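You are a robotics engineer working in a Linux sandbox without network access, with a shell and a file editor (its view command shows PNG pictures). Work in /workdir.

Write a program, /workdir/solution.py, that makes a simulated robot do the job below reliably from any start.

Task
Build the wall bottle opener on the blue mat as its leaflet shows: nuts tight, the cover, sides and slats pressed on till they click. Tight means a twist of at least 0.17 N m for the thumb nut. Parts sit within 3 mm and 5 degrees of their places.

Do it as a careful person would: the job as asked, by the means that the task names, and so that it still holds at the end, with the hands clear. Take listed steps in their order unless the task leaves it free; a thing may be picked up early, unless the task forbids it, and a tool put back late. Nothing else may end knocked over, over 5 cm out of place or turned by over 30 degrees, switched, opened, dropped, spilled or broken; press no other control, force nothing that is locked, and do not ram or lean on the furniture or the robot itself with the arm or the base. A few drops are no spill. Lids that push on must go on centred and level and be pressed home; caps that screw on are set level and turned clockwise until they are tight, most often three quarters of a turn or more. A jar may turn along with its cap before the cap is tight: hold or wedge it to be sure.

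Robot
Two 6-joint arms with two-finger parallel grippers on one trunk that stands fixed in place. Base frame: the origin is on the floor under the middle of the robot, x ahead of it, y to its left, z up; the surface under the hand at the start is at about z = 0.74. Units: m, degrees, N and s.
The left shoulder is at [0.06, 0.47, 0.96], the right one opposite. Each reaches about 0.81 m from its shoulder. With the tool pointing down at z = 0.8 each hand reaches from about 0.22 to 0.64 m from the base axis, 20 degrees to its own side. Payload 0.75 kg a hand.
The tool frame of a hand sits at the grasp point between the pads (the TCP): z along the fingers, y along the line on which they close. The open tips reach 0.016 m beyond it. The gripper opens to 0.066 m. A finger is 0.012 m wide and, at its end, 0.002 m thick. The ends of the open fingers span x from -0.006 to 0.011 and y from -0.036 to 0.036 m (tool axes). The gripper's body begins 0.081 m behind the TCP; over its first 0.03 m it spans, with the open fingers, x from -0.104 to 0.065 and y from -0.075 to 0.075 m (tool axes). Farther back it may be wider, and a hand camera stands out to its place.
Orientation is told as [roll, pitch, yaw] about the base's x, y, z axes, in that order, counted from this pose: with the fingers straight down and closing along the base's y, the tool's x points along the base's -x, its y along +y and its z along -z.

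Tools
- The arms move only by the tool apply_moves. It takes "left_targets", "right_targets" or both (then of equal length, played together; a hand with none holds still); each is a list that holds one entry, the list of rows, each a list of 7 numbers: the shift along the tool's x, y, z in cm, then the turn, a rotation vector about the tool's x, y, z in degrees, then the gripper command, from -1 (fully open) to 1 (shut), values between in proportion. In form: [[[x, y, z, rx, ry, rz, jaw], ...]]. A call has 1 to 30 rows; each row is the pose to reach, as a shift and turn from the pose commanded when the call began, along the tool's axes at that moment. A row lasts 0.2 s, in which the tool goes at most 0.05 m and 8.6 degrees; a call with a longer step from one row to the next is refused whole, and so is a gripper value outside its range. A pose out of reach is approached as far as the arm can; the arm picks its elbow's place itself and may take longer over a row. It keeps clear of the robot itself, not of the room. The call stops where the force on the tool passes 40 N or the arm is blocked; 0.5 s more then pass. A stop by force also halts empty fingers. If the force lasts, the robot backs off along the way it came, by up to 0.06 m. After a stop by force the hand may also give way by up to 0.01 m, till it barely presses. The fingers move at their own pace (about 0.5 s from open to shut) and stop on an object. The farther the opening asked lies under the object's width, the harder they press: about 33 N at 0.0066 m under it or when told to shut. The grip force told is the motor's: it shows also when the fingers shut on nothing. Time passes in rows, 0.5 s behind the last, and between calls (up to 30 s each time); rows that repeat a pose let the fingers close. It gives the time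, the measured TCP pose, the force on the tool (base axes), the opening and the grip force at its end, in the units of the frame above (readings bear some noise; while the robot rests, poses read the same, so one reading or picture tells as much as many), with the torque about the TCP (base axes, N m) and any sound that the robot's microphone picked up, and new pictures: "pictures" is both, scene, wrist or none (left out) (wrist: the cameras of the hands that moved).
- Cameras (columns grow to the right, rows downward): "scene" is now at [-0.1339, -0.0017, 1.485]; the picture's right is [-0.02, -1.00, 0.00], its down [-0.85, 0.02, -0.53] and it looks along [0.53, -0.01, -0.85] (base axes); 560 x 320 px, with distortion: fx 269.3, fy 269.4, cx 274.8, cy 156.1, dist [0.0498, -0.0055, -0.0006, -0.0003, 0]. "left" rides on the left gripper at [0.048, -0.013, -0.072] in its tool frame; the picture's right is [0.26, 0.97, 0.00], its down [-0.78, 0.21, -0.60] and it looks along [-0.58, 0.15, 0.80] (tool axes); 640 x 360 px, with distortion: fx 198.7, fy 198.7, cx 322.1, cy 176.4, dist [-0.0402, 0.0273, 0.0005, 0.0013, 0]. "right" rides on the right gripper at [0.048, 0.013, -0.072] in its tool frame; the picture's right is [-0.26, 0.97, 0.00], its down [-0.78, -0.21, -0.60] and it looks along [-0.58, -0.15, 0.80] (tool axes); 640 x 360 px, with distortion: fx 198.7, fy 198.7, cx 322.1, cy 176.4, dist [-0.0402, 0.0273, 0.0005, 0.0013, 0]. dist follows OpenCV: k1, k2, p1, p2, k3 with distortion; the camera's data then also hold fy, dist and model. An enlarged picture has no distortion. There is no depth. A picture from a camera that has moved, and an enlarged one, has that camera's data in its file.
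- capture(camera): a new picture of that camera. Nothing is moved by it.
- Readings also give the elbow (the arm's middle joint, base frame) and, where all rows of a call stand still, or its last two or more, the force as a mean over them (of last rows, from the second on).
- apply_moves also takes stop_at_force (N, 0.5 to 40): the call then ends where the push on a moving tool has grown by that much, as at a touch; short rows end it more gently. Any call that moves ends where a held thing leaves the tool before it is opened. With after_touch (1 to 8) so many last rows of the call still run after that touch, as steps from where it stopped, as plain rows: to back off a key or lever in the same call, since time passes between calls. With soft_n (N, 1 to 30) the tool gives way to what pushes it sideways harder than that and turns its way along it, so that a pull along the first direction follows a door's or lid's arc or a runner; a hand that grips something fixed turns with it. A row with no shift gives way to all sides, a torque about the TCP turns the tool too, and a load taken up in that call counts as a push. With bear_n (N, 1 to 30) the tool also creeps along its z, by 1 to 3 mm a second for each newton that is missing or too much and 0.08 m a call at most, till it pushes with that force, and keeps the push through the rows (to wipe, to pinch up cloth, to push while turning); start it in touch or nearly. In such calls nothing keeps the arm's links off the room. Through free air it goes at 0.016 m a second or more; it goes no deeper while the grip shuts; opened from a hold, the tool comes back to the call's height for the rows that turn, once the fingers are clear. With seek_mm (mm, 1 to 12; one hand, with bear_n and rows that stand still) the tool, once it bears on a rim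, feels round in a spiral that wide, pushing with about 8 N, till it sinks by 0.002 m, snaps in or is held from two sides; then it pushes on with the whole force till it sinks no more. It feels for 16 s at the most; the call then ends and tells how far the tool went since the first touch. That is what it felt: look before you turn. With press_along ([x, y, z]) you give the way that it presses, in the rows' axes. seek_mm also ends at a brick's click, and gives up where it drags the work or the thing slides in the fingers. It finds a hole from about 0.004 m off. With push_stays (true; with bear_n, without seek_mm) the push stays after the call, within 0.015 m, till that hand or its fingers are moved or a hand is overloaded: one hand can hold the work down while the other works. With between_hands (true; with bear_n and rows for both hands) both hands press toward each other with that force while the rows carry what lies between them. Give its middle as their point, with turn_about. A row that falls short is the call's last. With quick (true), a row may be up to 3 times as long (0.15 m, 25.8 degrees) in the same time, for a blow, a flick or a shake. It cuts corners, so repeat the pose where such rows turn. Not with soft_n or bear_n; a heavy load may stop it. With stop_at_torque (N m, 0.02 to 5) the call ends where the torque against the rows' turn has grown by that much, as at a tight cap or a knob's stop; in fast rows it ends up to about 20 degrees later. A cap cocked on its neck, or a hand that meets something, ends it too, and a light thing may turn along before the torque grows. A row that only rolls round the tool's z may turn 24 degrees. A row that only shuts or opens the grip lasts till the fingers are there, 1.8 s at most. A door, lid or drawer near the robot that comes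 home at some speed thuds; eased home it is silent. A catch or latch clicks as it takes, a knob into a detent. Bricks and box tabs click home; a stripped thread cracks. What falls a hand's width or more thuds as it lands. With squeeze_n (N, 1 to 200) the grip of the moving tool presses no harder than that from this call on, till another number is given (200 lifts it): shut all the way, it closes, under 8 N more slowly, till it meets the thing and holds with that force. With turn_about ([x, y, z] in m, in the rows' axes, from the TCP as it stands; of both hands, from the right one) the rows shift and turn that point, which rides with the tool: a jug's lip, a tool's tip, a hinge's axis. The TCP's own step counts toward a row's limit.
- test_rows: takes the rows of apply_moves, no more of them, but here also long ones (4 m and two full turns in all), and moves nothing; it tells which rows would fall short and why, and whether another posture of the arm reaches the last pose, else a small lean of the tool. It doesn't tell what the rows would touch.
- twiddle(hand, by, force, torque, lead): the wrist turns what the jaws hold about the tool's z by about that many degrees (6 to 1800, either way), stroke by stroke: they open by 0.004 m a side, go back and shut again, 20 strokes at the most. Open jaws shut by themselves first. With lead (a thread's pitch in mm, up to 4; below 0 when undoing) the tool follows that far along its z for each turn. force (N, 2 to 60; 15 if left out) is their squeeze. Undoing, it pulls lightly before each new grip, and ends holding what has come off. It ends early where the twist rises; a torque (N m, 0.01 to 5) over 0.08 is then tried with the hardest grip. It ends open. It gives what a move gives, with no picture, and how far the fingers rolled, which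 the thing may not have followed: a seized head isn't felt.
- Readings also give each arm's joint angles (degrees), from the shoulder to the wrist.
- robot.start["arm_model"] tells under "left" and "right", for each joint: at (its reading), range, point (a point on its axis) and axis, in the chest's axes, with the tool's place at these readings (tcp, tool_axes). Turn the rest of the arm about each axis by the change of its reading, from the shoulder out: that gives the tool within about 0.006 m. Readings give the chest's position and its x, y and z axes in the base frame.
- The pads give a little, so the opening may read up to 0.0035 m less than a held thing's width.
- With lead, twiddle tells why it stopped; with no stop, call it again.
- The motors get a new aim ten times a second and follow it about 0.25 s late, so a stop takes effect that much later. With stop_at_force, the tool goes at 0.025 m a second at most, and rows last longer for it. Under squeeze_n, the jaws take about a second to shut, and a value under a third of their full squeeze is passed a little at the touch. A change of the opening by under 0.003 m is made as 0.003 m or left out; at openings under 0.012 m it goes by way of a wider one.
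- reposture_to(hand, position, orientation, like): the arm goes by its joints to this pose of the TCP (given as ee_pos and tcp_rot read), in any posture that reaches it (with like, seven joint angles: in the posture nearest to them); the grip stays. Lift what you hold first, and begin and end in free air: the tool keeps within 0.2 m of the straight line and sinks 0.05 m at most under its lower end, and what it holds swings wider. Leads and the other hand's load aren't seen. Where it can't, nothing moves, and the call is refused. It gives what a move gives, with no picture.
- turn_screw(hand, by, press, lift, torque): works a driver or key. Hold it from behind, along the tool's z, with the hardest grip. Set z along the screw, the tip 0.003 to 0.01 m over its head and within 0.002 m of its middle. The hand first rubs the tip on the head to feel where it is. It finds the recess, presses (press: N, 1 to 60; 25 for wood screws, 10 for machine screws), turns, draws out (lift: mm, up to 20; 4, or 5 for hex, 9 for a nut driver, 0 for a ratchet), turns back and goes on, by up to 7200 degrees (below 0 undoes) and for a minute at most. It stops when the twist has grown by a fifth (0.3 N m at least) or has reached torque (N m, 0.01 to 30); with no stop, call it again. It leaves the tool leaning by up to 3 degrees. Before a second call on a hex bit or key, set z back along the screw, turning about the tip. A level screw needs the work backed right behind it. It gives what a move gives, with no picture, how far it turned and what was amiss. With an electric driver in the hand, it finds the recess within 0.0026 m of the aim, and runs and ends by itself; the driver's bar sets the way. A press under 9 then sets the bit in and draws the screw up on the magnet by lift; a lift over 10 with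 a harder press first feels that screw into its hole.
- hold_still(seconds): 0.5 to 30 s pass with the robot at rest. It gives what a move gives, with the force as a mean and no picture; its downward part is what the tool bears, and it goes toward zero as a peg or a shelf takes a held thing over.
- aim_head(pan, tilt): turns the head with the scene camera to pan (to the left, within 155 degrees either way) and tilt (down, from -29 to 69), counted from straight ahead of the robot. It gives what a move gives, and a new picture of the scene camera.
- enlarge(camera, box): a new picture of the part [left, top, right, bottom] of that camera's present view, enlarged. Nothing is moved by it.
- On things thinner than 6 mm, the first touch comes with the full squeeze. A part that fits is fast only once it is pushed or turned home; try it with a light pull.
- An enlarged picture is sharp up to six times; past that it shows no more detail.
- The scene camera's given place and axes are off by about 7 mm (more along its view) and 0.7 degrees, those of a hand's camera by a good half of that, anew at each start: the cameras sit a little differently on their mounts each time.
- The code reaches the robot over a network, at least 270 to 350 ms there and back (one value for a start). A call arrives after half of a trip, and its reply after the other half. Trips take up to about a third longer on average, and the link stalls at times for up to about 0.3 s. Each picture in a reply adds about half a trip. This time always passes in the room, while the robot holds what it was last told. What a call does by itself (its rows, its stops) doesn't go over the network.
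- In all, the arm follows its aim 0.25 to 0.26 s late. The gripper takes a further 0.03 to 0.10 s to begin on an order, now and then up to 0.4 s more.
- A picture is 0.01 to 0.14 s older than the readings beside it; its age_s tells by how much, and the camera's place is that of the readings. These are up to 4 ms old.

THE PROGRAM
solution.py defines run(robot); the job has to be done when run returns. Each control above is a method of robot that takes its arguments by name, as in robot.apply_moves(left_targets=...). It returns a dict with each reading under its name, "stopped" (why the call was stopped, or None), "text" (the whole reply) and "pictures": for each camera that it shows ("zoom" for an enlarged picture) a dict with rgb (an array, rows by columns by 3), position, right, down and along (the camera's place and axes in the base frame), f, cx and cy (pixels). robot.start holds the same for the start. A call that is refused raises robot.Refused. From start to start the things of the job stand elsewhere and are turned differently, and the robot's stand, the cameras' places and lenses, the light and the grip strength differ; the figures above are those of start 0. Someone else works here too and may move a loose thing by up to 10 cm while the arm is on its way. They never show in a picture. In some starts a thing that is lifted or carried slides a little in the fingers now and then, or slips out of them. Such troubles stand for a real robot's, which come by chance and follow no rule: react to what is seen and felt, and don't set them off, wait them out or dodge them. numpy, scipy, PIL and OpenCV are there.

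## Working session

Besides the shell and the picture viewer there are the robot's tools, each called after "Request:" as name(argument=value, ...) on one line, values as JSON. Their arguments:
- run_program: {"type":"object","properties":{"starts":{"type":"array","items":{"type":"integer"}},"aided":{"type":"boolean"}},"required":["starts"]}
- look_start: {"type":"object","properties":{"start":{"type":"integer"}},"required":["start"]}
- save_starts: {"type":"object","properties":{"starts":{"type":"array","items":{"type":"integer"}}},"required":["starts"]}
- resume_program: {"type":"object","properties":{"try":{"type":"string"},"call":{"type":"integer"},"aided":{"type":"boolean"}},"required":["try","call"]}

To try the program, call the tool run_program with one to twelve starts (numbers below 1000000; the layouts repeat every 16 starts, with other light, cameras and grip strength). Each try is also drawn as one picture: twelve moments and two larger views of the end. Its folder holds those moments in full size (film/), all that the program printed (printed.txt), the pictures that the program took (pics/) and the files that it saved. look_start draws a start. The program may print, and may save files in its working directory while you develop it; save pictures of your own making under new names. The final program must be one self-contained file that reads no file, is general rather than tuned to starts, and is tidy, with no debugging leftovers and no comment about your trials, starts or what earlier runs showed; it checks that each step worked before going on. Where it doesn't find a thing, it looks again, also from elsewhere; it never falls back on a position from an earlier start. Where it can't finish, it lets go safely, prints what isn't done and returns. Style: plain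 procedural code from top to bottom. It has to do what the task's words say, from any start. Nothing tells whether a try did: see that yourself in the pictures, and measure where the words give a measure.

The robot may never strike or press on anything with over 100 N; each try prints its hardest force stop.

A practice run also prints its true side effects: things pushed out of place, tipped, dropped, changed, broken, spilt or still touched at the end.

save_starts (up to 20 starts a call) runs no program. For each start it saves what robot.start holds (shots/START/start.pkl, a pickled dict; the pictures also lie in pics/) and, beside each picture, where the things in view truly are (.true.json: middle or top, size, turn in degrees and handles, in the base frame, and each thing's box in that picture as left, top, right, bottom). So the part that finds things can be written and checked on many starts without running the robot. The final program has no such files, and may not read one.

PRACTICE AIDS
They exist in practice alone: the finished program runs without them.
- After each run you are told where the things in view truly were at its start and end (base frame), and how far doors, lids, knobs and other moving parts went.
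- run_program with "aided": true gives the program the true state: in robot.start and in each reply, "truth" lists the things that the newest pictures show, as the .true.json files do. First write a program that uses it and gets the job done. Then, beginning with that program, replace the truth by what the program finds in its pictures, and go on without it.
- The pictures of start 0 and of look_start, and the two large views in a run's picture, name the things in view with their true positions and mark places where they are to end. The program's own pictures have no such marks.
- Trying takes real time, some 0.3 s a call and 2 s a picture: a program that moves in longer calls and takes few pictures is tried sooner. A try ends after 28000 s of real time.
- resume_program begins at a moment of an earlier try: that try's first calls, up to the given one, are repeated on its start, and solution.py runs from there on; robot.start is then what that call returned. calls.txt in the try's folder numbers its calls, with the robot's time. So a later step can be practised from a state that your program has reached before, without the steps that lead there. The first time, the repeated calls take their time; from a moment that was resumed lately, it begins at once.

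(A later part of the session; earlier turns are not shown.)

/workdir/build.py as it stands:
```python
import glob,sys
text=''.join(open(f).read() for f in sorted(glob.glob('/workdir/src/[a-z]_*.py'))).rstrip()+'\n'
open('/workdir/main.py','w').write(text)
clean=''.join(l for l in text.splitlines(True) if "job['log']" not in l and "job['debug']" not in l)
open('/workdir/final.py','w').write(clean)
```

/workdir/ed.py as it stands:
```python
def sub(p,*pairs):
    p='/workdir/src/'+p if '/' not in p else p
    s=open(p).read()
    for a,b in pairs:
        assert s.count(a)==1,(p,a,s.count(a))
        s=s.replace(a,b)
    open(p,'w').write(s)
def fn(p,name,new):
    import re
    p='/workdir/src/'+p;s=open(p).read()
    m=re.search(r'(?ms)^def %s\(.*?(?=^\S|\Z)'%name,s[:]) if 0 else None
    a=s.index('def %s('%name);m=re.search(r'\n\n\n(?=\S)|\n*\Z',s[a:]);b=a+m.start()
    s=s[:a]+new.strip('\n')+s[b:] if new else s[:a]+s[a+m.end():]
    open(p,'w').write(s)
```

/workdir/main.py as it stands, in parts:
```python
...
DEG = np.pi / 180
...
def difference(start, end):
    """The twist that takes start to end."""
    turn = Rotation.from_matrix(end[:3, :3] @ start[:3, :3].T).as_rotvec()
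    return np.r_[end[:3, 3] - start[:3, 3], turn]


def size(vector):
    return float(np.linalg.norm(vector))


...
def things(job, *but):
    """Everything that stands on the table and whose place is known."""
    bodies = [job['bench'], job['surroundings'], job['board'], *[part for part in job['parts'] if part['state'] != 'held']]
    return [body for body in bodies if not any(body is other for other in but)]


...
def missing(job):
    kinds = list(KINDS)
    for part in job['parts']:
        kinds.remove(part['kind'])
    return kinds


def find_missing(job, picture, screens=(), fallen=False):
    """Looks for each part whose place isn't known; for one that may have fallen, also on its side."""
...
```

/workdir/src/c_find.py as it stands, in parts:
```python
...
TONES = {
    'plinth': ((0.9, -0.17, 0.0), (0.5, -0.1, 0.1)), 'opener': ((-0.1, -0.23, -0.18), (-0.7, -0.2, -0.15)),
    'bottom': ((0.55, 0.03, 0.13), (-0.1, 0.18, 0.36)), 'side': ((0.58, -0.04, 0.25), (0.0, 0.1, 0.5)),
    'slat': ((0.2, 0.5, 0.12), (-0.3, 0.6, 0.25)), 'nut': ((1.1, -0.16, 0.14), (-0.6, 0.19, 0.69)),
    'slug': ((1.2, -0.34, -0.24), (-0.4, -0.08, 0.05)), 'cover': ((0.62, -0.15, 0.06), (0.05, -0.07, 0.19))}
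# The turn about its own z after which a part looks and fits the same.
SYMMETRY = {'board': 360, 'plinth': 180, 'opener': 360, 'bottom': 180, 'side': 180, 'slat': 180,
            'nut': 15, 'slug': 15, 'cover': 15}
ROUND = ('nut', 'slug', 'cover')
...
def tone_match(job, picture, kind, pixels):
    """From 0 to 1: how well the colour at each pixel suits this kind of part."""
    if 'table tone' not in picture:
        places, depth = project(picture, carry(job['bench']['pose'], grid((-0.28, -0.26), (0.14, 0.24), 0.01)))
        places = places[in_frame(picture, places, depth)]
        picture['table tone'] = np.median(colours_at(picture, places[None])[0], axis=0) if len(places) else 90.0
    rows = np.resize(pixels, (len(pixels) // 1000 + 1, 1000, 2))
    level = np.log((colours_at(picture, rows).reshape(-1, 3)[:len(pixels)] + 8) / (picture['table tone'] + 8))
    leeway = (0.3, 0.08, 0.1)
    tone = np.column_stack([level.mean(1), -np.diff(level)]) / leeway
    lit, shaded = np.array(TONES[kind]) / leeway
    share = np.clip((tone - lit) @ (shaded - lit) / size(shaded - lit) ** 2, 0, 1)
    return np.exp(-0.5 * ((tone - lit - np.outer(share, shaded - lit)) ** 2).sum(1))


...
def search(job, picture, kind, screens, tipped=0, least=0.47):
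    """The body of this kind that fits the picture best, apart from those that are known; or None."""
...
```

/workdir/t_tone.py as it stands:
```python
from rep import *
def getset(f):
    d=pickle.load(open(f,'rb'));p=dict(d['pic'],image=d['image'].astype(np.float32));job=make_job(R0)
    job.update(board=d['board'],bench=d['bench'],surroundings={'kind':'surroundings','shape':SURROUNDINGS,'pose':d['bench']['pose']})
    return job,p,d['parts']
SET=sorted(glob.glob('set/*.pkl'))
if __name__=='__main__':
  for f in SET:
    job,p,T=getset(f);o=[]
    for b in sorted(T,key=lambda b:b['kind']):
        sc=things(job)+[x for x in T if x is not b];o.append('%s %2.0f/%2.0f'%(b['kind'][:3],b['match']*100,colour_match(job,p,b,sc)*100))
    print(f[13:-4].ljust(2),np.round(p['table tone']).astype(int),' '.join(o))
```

View /workdir/v/x.png

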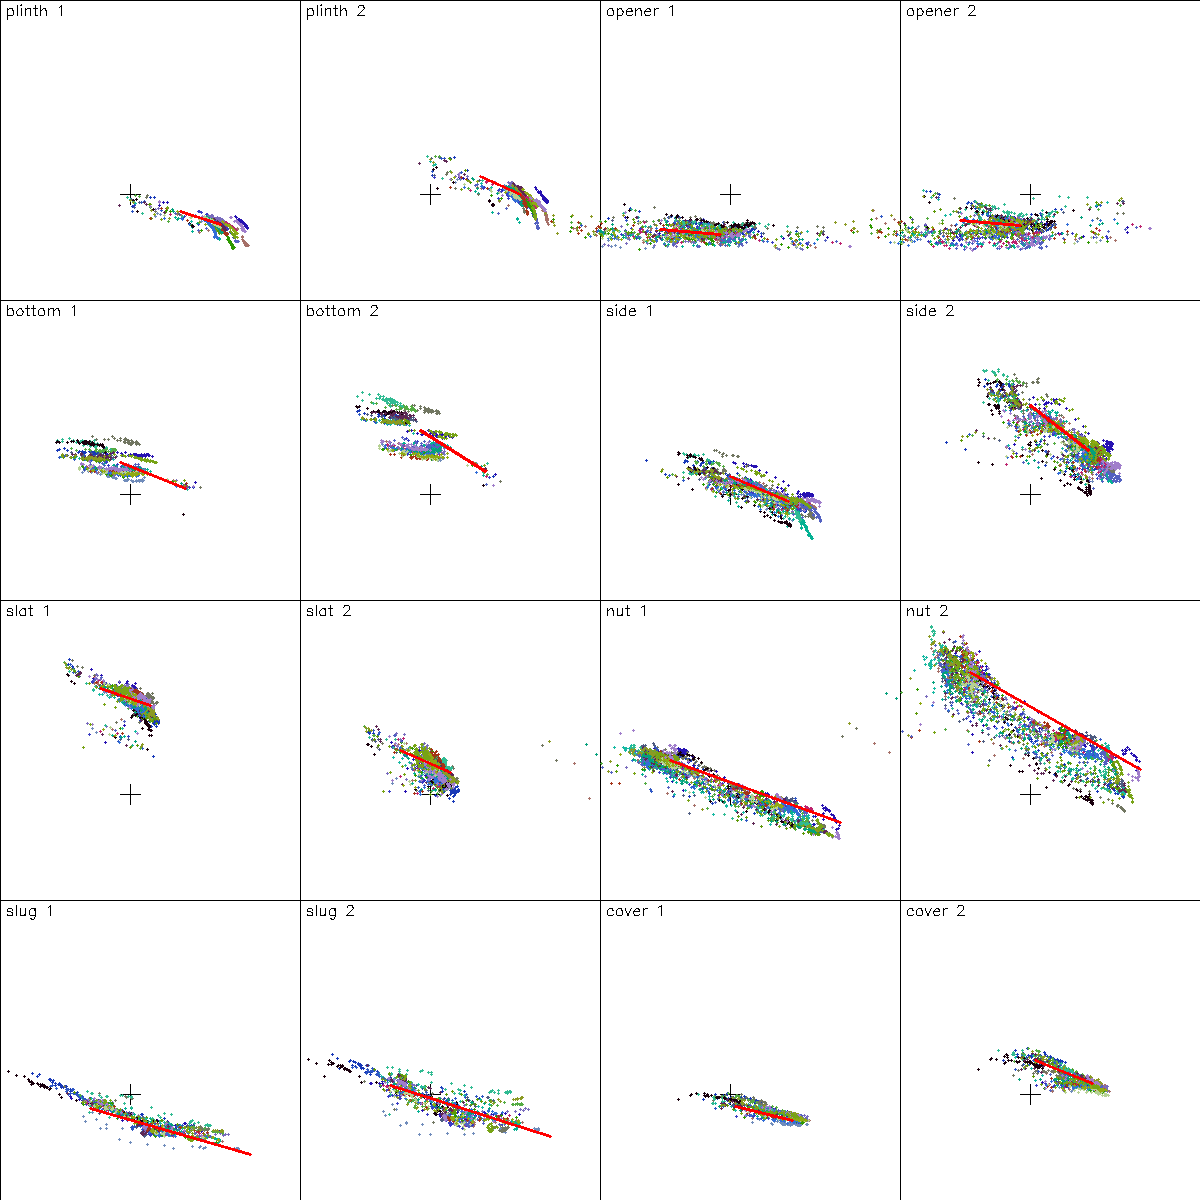

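```bash
cd /workdir; export PYTHONPATH=.:$PYTHONPATH OMP_NUM_THREADS=1; cat > /tmp/e3.py <<'EOF'
from ed import *
sub('c_find.py',
("""    'plinth': ((0.9, -0.17, 0.0), (0.5, -0.1, 0.1)), 'opener': ((-0.1, -0.23, -0.18), (-0.7, -0.2, -0.15)),
    'bottom': ((0.55, 0.03, 0.13), (-0.1, 0.18, 0.36)), 'side': ((0.58, -0.04, 0.25), (0.0, 0.1, 0.5)),
    'slat': ((0.2, 0.5, 0.12), (-0.3, 0.6, 0.25)), 'nut': ((1.1, -0.16, 0.14), (-0.6, 0.19, 0.69)),
    'slug': ((1.2, -0.34, -0.24), (-0.4, -0.08, 0.05)), 'cover': ((0.62, -0.15, 0.06), (0.05, -0.07, 0.19))}""",
"""    'plinth': ((1.1, -0.25, -0.11), (0.5, -0.09, 0.11)), 'opener': ((0.0, -0.23, -0.18), (-0.9, -0.2, -0.17)),
    'bottom': ((0.55, 0.03, 0.13), (-0.55, 0.26, 0.48)), 'side': ((0.8, -0.1, 0.14), (-0.4, 0.17, 0.55)),
    'slat': ((0.22, 0.47, 0.08), (-0.3, 0.6, 0.25)), 'nut': ((1.0, -0.19, 0.04), (-0.75, 0.2, 0.68)),
    'slug': ((1.2, -0.34, -0.24), (-0.4, -0.08, 0.05)), 'cover': ((0.7, -0.15, 0.04), (0.0, -0.05, 0.19))}"""),
("leeway = (0.3, 0.08, 0.1)","leeway = (0.3, 0.08, 0.12)"))
EOF
python3 /tmp/e3.py; python3 build.py; cat > t_find.py <<'EOF'
from t_tone import *
def err(f,T):
    k=f['kind'];d=min((difference(t['pose'],f['pose']) for t in T if t['kind']==k),key=lambda d:size(d[:3]));per=SYMMETRY[k]
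    return size(d[:3])*1e3,0 if k in ROUND else (d[5]/DEG+per/2)%per-per/2
for f in SET[int(sys.argv[1])::2]:
    job,p,T=getset(f);t=time.time();find_missing(job,p);t=time.time()-t
    bad=['%s %.0f/%.0f m%.2f'%(b['kind'],*err(b,T),b['merit']) for b in job['parts'] if err(b,T)[0]>3 or abs(err(b,T)[1])>3]
    low=min(job['parts'],key=lambda b:b['merit']);o='%s low %s %.2f %s %s %.0fs |'%(f[13:-4],low['kind'],low['merit'],missing(job),bad,t)
    if len(sys.argv)>2:
        job['parts']=T
        for k in TONES:
            b=search(job,p,k,things(job),0,.3)
            if b and b['merit']>.42:o+=' %s %.2f(%.2f)'%(k,b['merit'],b['match'])
    print(o,flush=True)
EOF
(python3 t_find.py 0 f > /tmp/a.txt & python3 t_find.py 1 f > /tmp/b.txt; wait); sort -n /tmp/a.txt /tmp/b.txt
```

```text
0 low slug 0.64 [] [] 8s |
1 low slug 0.67 [] [] 8s | side 0.44(0.46) slug 0.48(0.52)
2 low slug 0.71 [] [] 7s | side 0.43(0.45) slug 0.48(0.56)
3 low slug 0.65 [] [] 8s | plinth 0.47(0.50)
5 low slug 0.68 [] ['slug 4/0 m0.68'] 8s | slug 0.49(0.54)
6 low slug 0.62 ['bottom'] ['slug 4/0 m0.62'] 8s | nut 0.45(0.54)
17 low slug 0.72 [] [] 7s | slug 0.52(0.60)
18 low slug 0.71 [] ['nut 6/0 m0.84'] 8s | side 0.43(0.44)
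19 low slug 0.67 [] [] 8s | plinth 0.48(0.53) bottom 0.43(0.79) slug 0.42(0.48)
20 low slug 0.61 [] [] 7s | side 0.42(0.44)
21 low slug 0.65 [] [] 7s | slug 0.43(0.50)
23 low slug 0.71 [] [] 7s | side 0.52(0.53) slug 0.42(0.46)
25 low slug 0.72 [] [] 7s | side 0.49(0.50)
26 low slug 0.65 [] [] 8s |
27 low slug 0.63 [] [] 8s | slug 0.43(0.47)
28 low slug 0.61 [] [] 8s | slug 0.51(0.57) cover 0.48(0.50)
30 low slug 0.72 [] [] 8s | side 0.52(0.54) slug 0.44(0.47)
33 low slug 0.69 [] [] 8s | slug 0.53(0.58)
34 low side 0.62 [] ['side 11/-1 m0.62', 'nut 6/0 m0.73', 'nut 5/0 m0.62'] 6s | side 0.63(0.66) slug 0.45(0.56)
36 low slug 0.63 [] [] 7s | side 0.43(0.45) slug 0.53(0.57) cover 0.46(0.49)
37 low slug 0.63 [] [] 8s | slug 0.49(0.53)
39 low slug 0.69 [] [] 6s | side 0.52(0.54) slug 0.42(0.52)
40 low slug 0.67 [] ['nut 5/0 m0.76', 'slug 465/0 m0.67'] 7s | plinth 0.50(0.52) side 0.43(0.47) slug 0.67(0.75) cover 0.46(0.50)
41 low slug 0.66 [] [] 7s | opener 0.52(0.54) side 0.43(0.44)
42 low slug 0.66 [] [] 8s | plinth 0.50(0.52) side 0.49(0.51) nut 0.44(0.52) slug 0.42(0.52)
45 low slug 0.63 [] [] 7s | side 0.50(0.52)
47 low slug 0.72 [] [] 7s | nut 0.44(0.57)
```

```bash
cd /workdir && ls && wc -l src/*.py && cat build.py && cat src/c_find.py
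```

```text
__pycache__
ba.pkl
ba.py
ba2.py
band.py
body.py
build.py
col.py
dbg.py
dev.py
ed.py
err.py
exp.py
final.py
final_031.py
fing.py
kin.py
lay.py
ld.py
main.py
mkset.py
mont.py
mv.py
mv2.py
mv3.py
mv4.py
pics
rect.py
rep.py
rep2.py
runs
set
shots
solution.py
src
src_027
src_032
start0
stiff.py
t1.py
t2.py
t_a.py
t_c1.py
t_c2.py
t_dbg.py
t_dim.py
t_fetch.py
t_fetch2.py
t_fetch3.py
t_fetch4.py
t_find.py
t_gb.py
t_grip.py
t_grip2.py
t_grip3.py
t_map.py
t_mv.py
t_mv2.py
t_nm.py
t_nut.py
t_pl2.py
t_plan.py
t_s39.py
t_s39b.py
t_sc.py
t_sur.py
t_tone.py
t_tone2.py
t_tw.py
t_way.py
t_x.py
tones.pkl
v
vis.py
   270 src/a_geometry.py
   180 src/b_vision.py
   255 src/c_find.py
   197 src/d_arms.py
   414 src/e_plan.py
   170 src/f_look.py
   510 src/g_skills.py
    83 src/h_run.py
  2079 total
import glob,sys
text=''.join(open(f).read() for f in sorted(glob.glob('/workdir/src/[a-z]_*.py'))).rstrip()+'\n'
open('/workdir/main.py','w').write(text)
clean=''.join(l for l in text.splitlines(True) if "job['log']" not in l and "job['debug']" not in l)
open('/workdir/final.py','w').write(clean)
# ---------------------------------------------------------------- finding things

# Lit and shaded tone of each part against the table's: log brightness, red over green, green over blue.
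TONES = {
    'plinth': ((1.1, -0.25, -0.11), (0.5, -0.09, 0.11)), 'opener': ((0.0, -0.23, -0.18), (-0.9, -0.2, -0.17)),
    'bottom': ((0.55, 0.03, 0.13), (-0.55, 0.26, 0.48)), 'side': ((0.8, -0.1, 0.14), (-0.4, 0.17, 0.55)),
    'slat': ((0.22, 0.47, 0.08), (-0.3, 0.6, 0.25)), 'nut': ((1.0, -0.19, 0.04), (-0.75, 0.2, 0.68)),
    'slug': ((1.2, -0.34, -0.24), (-0.4, -0.08, 0.05)), 'cover': ((0.7, -0.15, 0.04), (0.0, -0.05, 0.19))}
# The turn about its own z after which a part looks and fits the same.
SYMMETRY = {'board': 360, 'plinth': 180, 'opener': 360, 'bottom': 180, 'side': 180, 'slat': 180,
            'nut': 15, 'slug': 15, 'cover': 15}
ROUND = ('nut', 'slug', 'cover')
SLOTTED = ('side', 'bottom')
# How a part may lie after a fall: turned about its own x by so many degrees.
TIPPED = {'nut': (90, 180), 'slug': (90,), 'cover': (90, 180), 'bottom': (90,), 'side': (90,)}
# Where the board's middle is looked for, from the robot; and the parts, from the mat's middle.
BOARD_AREA = np.array([[0.38, -0.25], [0.75, 0.33]])
AREA = np.array([[-0.30, -0.28], [0.18, 0.32]])


def grid(low, high, step):
    x, y = np.meshgrid(np.arange(low[0], high[0], step), np.arange(low[1], high[1], step), indexing='ij')
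    return np.stack([x, y, 0 * x], -1)


BOARD_SHIFTS = grid((-0.02, -0.008), (0.021, 0.009), 0.004)[:, ::2].reshape(-1, 3)


def find_mat(picture, board):
    """The pose of the rectangle of the mat's size that best covers the blue near the board; or None."""
    step = 0.002
    points = grid(board['pose'][:2, 3] - (0.25, 0.35), board['pose'][:2, 3] + (0.25, 0.35), step) + UP * TABLE
    pixels, depth = project(picture, points)
    covered = hidden(points.reshape(-1, 3), picture['pose'][:3, 3], board).reshape(depth.shape)
    shown = in_frame(picture, pixels, depth) & ~covered
    colour = np.log(colours_at(picture, pixels) + 8)
    colour -= np.median(colour[shown], axis=0)
    blue = np.minimum((colour[..., 2] - colour[..., 0]) / 0.8, (colour[..., 2] - colour[..., 1]) / 0.43)
    blue = np.clip((blue - 0.35) / 0.25, -0.6, 1) * shown
    best = (0.04, None)
    for yaw in np.arange(-25, 25.1, 1) * DEG:
        offset = grid((-0.2, -0.2), (0.201, 0.201), step) @ about(2, yaw)
        kernel = (np.abs(offset[..., :2]) < (0.075, 0.18)).all(-1)
        merit = cv2.filter2D(blue, -1, kernel / kernel.sum(), borderType=cv2.BORDER_CONSTANT)
        merit[np.linalg.norm(points - board['pose'][:3, 3], axis=-1) > 0.16] = 0
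        if merit.max() > best[0]:
            best = (merit.max(), flat(*points.reshape(-1, 3)[merit.argmax()], yaw))
    return best[1]


def joined(tiles):
    """One picture out of several enlarged ones of the same view."""
    def inner(picture):
        return np.array([[picture['focal'][0], 0, picture['centre'][0]],
                         [0, picture['focal'][1], picture['centre'][1]], [0, 0, 1]])
    whole = dict(tiles[0])
    sizes = [np.array(tile['image'].shape[1::-1]) for tile in tiles]
    maps = [inner(whole) @ whole['pose'][:3, :3].T @ tile['pose'][:3, :3] @ np.linalg.inv(inner(tile)) for tile in tiles]
    corners = np.vstack([cv2.perspectiveTransform(np.array([[(0.0, 0.0), span]]), warp)[0] for span, warp in zip(sizes, maps)])
    low = np.ceil(corners.min(0))
    span = tuple((corners.max(0) - low - 1).astype(int))
    total, weight = 0, 1e-9
    for tile, warp in zip(tiles, maps):
        warp = np.array([[1, 0, -low[0]], [0, 1, -low[1]], [0, 0, 1]]) @ warp
        fade = np.outer(*[np.bartlett(n) + 0.01 for n in tile['image'].shape[:2]]).astype(np.float32)
        fade = cv2.warpPerspective(fade, warp, span)[..., None]
        total = total + fade * cv2.warpPerspective(tile['image'], warp, span, borderMode=cv2.BORDER_REPLICATE)
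        weight = weight + fade
    whole.update(image=(total / weight).astype(np.float32), centre=whole['centre'] - low)
    return whole


def tone_match(job, picture, kind, pixels):
    """From 0 to 1: how well the colour at each pixel suits this kind of part."""
    if 'table tone' not in picture:
        places, depth = project(picture, carry(job['bench']['pose'], grid((-0.28, -0.26), (0.14, 0.24), 0.01)))
        places = places[in_frame(picture, places, depth)]
        picture['table tone'] = np.median(colours_at(picture, places[None])[0], axis=0) if len(places) else 90.0
    rows = np.resize(pixels, (len(pixels) // 1000 + 1, 1000, 2))
    level = np.log((colours_at(picture, rows).reshape(-1, 3)[:len(pixels)] + 8) / (picture['table tone'] + 8))
    leeway = (0.3, 0.08, 0.12)
    tone = np.column_stack([level.mean(1), -np.diff(level)]) / leeway
    lit, shaded = np.array(TONES[kind]) / leeway
    share = np.clip((tone - lit) @ (shaded - lit) / size(shaded - lit) ** 2, 0, 1)
    return np.exp(-0.5 * ((tone - lit - np.outer(share, shaded - lit)) ** 2).sum(1))


def colour_match(job, picture, body, screens):
    corners = body['shape']['corners']
    mix = np.random.default_rng(0).dirichlet(np.full(len(corners), 2.5 / len(corners)), 60)
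    points = carry(body['pose'], mix @ corners)
    pixels, depth = project(picture, points)
    shown = in_frame(picture, pixels, depth)
    for screen in screens:
        shown &= ~hidden(points, picture['pose'][:3, 3], screen)
    return tone_match(job, picture, body['kind'], pixels[shown]).mean() if shown.sum() > 3 else 0.0


def resting_height(job, kind, points, tipped=0):
    """The height of what a part rests on when its middle is over these points."""
    reach = 0.45 * SHAPES[kind]['radius']
    if kind == 'board':
        return np.full(points.shape[:-1], TABLE + 0.002)
    height = np.full(points.shape[:-1], TABLE)
    for body, count in ((job['bench'], None), (job['board'], 1)):
        local = carry(invert(body['pose']), points)[..., :2]
        for _, low, high in body['shape']['solids'][:count]:
            over = ((local > low[:2] - reach) & (local < high[:2] + reach)).all(-1)
            height = np.where(over, np.maximum(height, body['pose'][2, 3] + high[2]), height)
    if kind in SLOTTED and not tipped:
        in_rack = np.abs(height - TABLE - RACK_TOP) < 0.001
        height = np.where(in_rack, height - SLOT_DEPTH, height)
    return height


def lying(kind, tipped):
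    """The pose of a part that rests with its middle over the origin."""
    turn = about(0, tipped * DEG)
    middle = turn @ SHAPES[kind]['middle']
    return pose(turn, (-middle[0], -middle[1], -(SHAPES[kind]['corners'] @ turn.T)[:, 2].min()))


def unexplained(picture, maps, known):
    """The edge maps with what the known bodies account for toned down."""
    covered = np.zeros(maps.shape[1:], np.uint8)
    for body in known:
        corners, depths = project(picture, carry(body['pose'], body['shape']['corners']))
        if body['kind'] in TONES and depths.min() > 0.01:
            cv2.fillConvexPoly(covered, cv2.convexHull(np.int32(corners / 2)), 1)
        elif body['kind'] in ('board', 'bench'):
            for pixel in edge_samples(picture, [body], spacing=3)['pixel']:
                cv2.circle(covered, np.int32(pixel / 2 + 0.5), 2, 1, -1)
    return np.where(covered > 0, np.float32(0.25), np.minimum(maps, 0.7))


def likely_poses(job, picture, kind, tipped, screens):
    """The places and turns at which the picture's edges look most like the part."""
    shape, rest = SHAPES[kind], lying(kind, tipped)
    step = max(0.0025, shape['radius'] / 26)
    if kind == 'board':
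        places = grid(*BOARD_AREA, step).reshape(-1, 3)
    else:
        places = carry(job['bench']['pose'], grid(*AREA, step).reshape(-1, 3))
    places[:, 2] = resting_height(job, kind, places, tipped)
    middles = places + carry(rest, shape['middle'])
    pixels, depth = project(picture, middles)
    tone = np.ones(len(places))
    if kind != 'board':
        upper = project(picture, places + 1.9 * carry(rest, shape['middle']))[0]
        tone = np.maximum(tone_match(job, picture, kind, pixels), tone_match(job, picture, kind, upper))
    keep = in_frame(picture, pixels, depth) & (tone > 0.15) & (distance(middles, screens, 0.01) > 0.002)
    if not keep.any():
        return []
    places, pixels = places[keep], pixels[keep]
    maps = unexplained(picture, edge_maps(picture, 6 if kind == 'board' else 3), screens)
    yaws = [0] if kind in ROUND and tipped != 90 else np.arange(0, 360 if tipped else SYMMETRY[kind], 4 if step > 0.003 else 6)
    merit = np.zeros((len(places), len(yaws)))
    cells = np.unique(places[:, :2] // (0.1 * np.median(depth[keep])), axis=0, return_inverse=True)[1].ravel()
    for cell in range(cells.max() + 1):
        inside = np.nonzero(cells == cell)[0]
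        anchor = inside[len(inside) // 2]
        for column, yaw in enumerate(yaws):
            frame = flat(*places[anchor], yaw * DEG) @ rest
            points, along, _ = outline(shape, carry(invert(frame), picture['pose'][:3, 3]))
            some = np.nonzero(points[:, 2] > (SLOT_DEPTH if kind in SLOTTED and not tipped else -1))[0]
            some = some[::len(some) // 70 + 1]
            template = project(picture, carry(frame, points[some]))[0]
            tangent = project(picture, carry(frame, points[some] + 1e-4 * along[some]))[0] - template
            merit[inside, column] = edge_support(maps, pixels[inside, None] + template - pixels[anchor], tangent[:, ::-1] * (1, -1))
    merit *= 1 + tone[keep, None]
    found = []
    while len(found) < 50 and merit.max() > 0:
        row, column = np.unravel_index(merit.argmax(), merit.shape)
        found += [flat(*places[row], (yaws[column] + flip) * DEG) @ rest for flip in range(0, SYMMETRY[kind], 180)]
        merit[np.linalg.norm(places[:, :2] - places[row, :2], axis=1) < 2.5 * step] = 0
    return found


def middle_of(body):
    return carry(body['pose'], body['shape']['middle'])


def in_line(picture, body, others):
    """Whether the body only covers a known one of its kind."""
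    eye = picture['pose'][:3, 3]
    ray = (middle_of(body) - eye) / size(middle_of(body) - eye)
    return any(other['kind'] == body['kind'] and size(np.cross(middle_of(other) - eye, ray)) < 0.008 for other in others)


def bar_contrast(picture, opener):
    """Above zero if the opener's shiny bar is at the end where its pose has it."""
    spots = (grid((19, -8), (25.1, 8.1), 1) + (0, 0, 12)) * MM
    bar, hood = [colours_at(picture, project(picture, carry(opener['pose'], spots * (end, 1, 1)))[0]) for end in (1, -1)]
    return np.ptp(bar.mean((1, 2))) - np.ptp(hood.mean((1, 2)))


def merit_of(job, picture, body, screens):
    """From 0 to 1: how well a fitted body agrees with the picture and with what else is known."""
    others = [screen for screen in screens if screen['kind'] != 'bench']
    inner = carry(body['pose'], 0.7 * body['shape']['corners'] + 0.3 * body['shape']['middle'])
    if distance(inner, others, 0.01).min() < 0 or in_line(picture, body, others):
        return 0
    if sum(kind == body['kind'] and size(middle - middle_of(body)) < 0.008 for kind, middle in job['sought in vain']) > 1:
        return 0
    if body['kind'] == 'opener' and bar_contrast(picture, body) < 0:
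        return 0
    colour = 1 if body['kind'] == 'board' else colour_match(job, picture, body, screens)
    return body['match'] * min(1, 0.4 + colour) * body['seen'] / (body['seen'] + 3)


def search(job, picture, kind, screens, tipped=0, least=0.47):
    """The body of this kind that fits the picture best, apart from those that are known; or None."""
    maps = np.minimum(edge_maps(picture, 6 if kind == 'board' else 3), 0.7)
    bodies = []
    for frame in likely_poses(job, picture, kind, tipped, screens):
        body = {'kind': kind, 'shape': SHAPES[kind], 'pose': frame}
        samples = edge_samples(picture, [body], screens)
        if len(samples['pixel']) > 8:
            body.update(seen=len(samples['pixel']), match=edge_support(maps, samples['pixel'], samples['normal']))
            bodies.append(body)
    bodies = sorted(bodies, key=lambda body: -merit_of(job, picture, body, screens))[:6]
    for body in bodies:
        rough_fit(picture, [body], screens, mover([body], spread(0.005 if kind == 'board' else 0.0015, 0, 0, 2 * DEG)))
        fine_fit([picture], [body], screens, [mover([body], spread(0.004, 0.006 if kind == 'board' else 0.001, 0, 3 * DEG))])
        body['merit'] = merit_of(job, picture, body, screens)
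    return max((body for body in bodies if body['merit'] > least), key=lambda body: body['merit'], default=None)


def refit(picture, body, shifts):
    """The best of the fits of a lying body that begin at these shifts from its pose."""
    trials = [dict(body, pose=pose(place=shift) @ body['pose']) for shift in shifts]
    for trial in trials * 2:
        fine_fit([picture], [trial], [], [mover([trial], spread(0.006, 0.004, 0, 3 * DEG))])
    return max(trials, key=lambda trial: trial['match'])


def find_bench(job, picture):
    """Finds the board, the mat and the tray, and corrects the picture's pose by their known sizes."""
    board = search(job, picture, 'board', [], least=0.3)
    if board is None:
        return False
    board = refit(picture, board, BOARD_SHIFTS)
    sight = board['pose'][:3, 3] - picture['pose'][:3, 3]
    board['pose'][:3, 3] += sight * (TABLE + 0.002 - board['pose'][2, 3]) / sight[2]
    movers = [mover([picture], spread(0.007, 0.01, 0.7 * DEG, 0.7 * DEG)), mover([board], spread(0.02, 0, 0, 3 * DEG))]
    fine_fit([picture], [board], [], movers)
    mat = find_mat(picture, board)
    if mat is None:
        return False
    bench = {'kind': 'bench', 'shape': SHAPES['bench'], 'pose': mat}
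    fine_fit([picture], [bench, board], [], movers + [mover([bench], spread(0.004, 0, 0, DEG))])
    job.update(board=board, bench=bench, surroundings={'kind': 'surroundings', 'shape': SURROUNDINGS, 'pose': bench['pose']})
    return bench['match'] > 0.35 and board['match'] > 0.6
```

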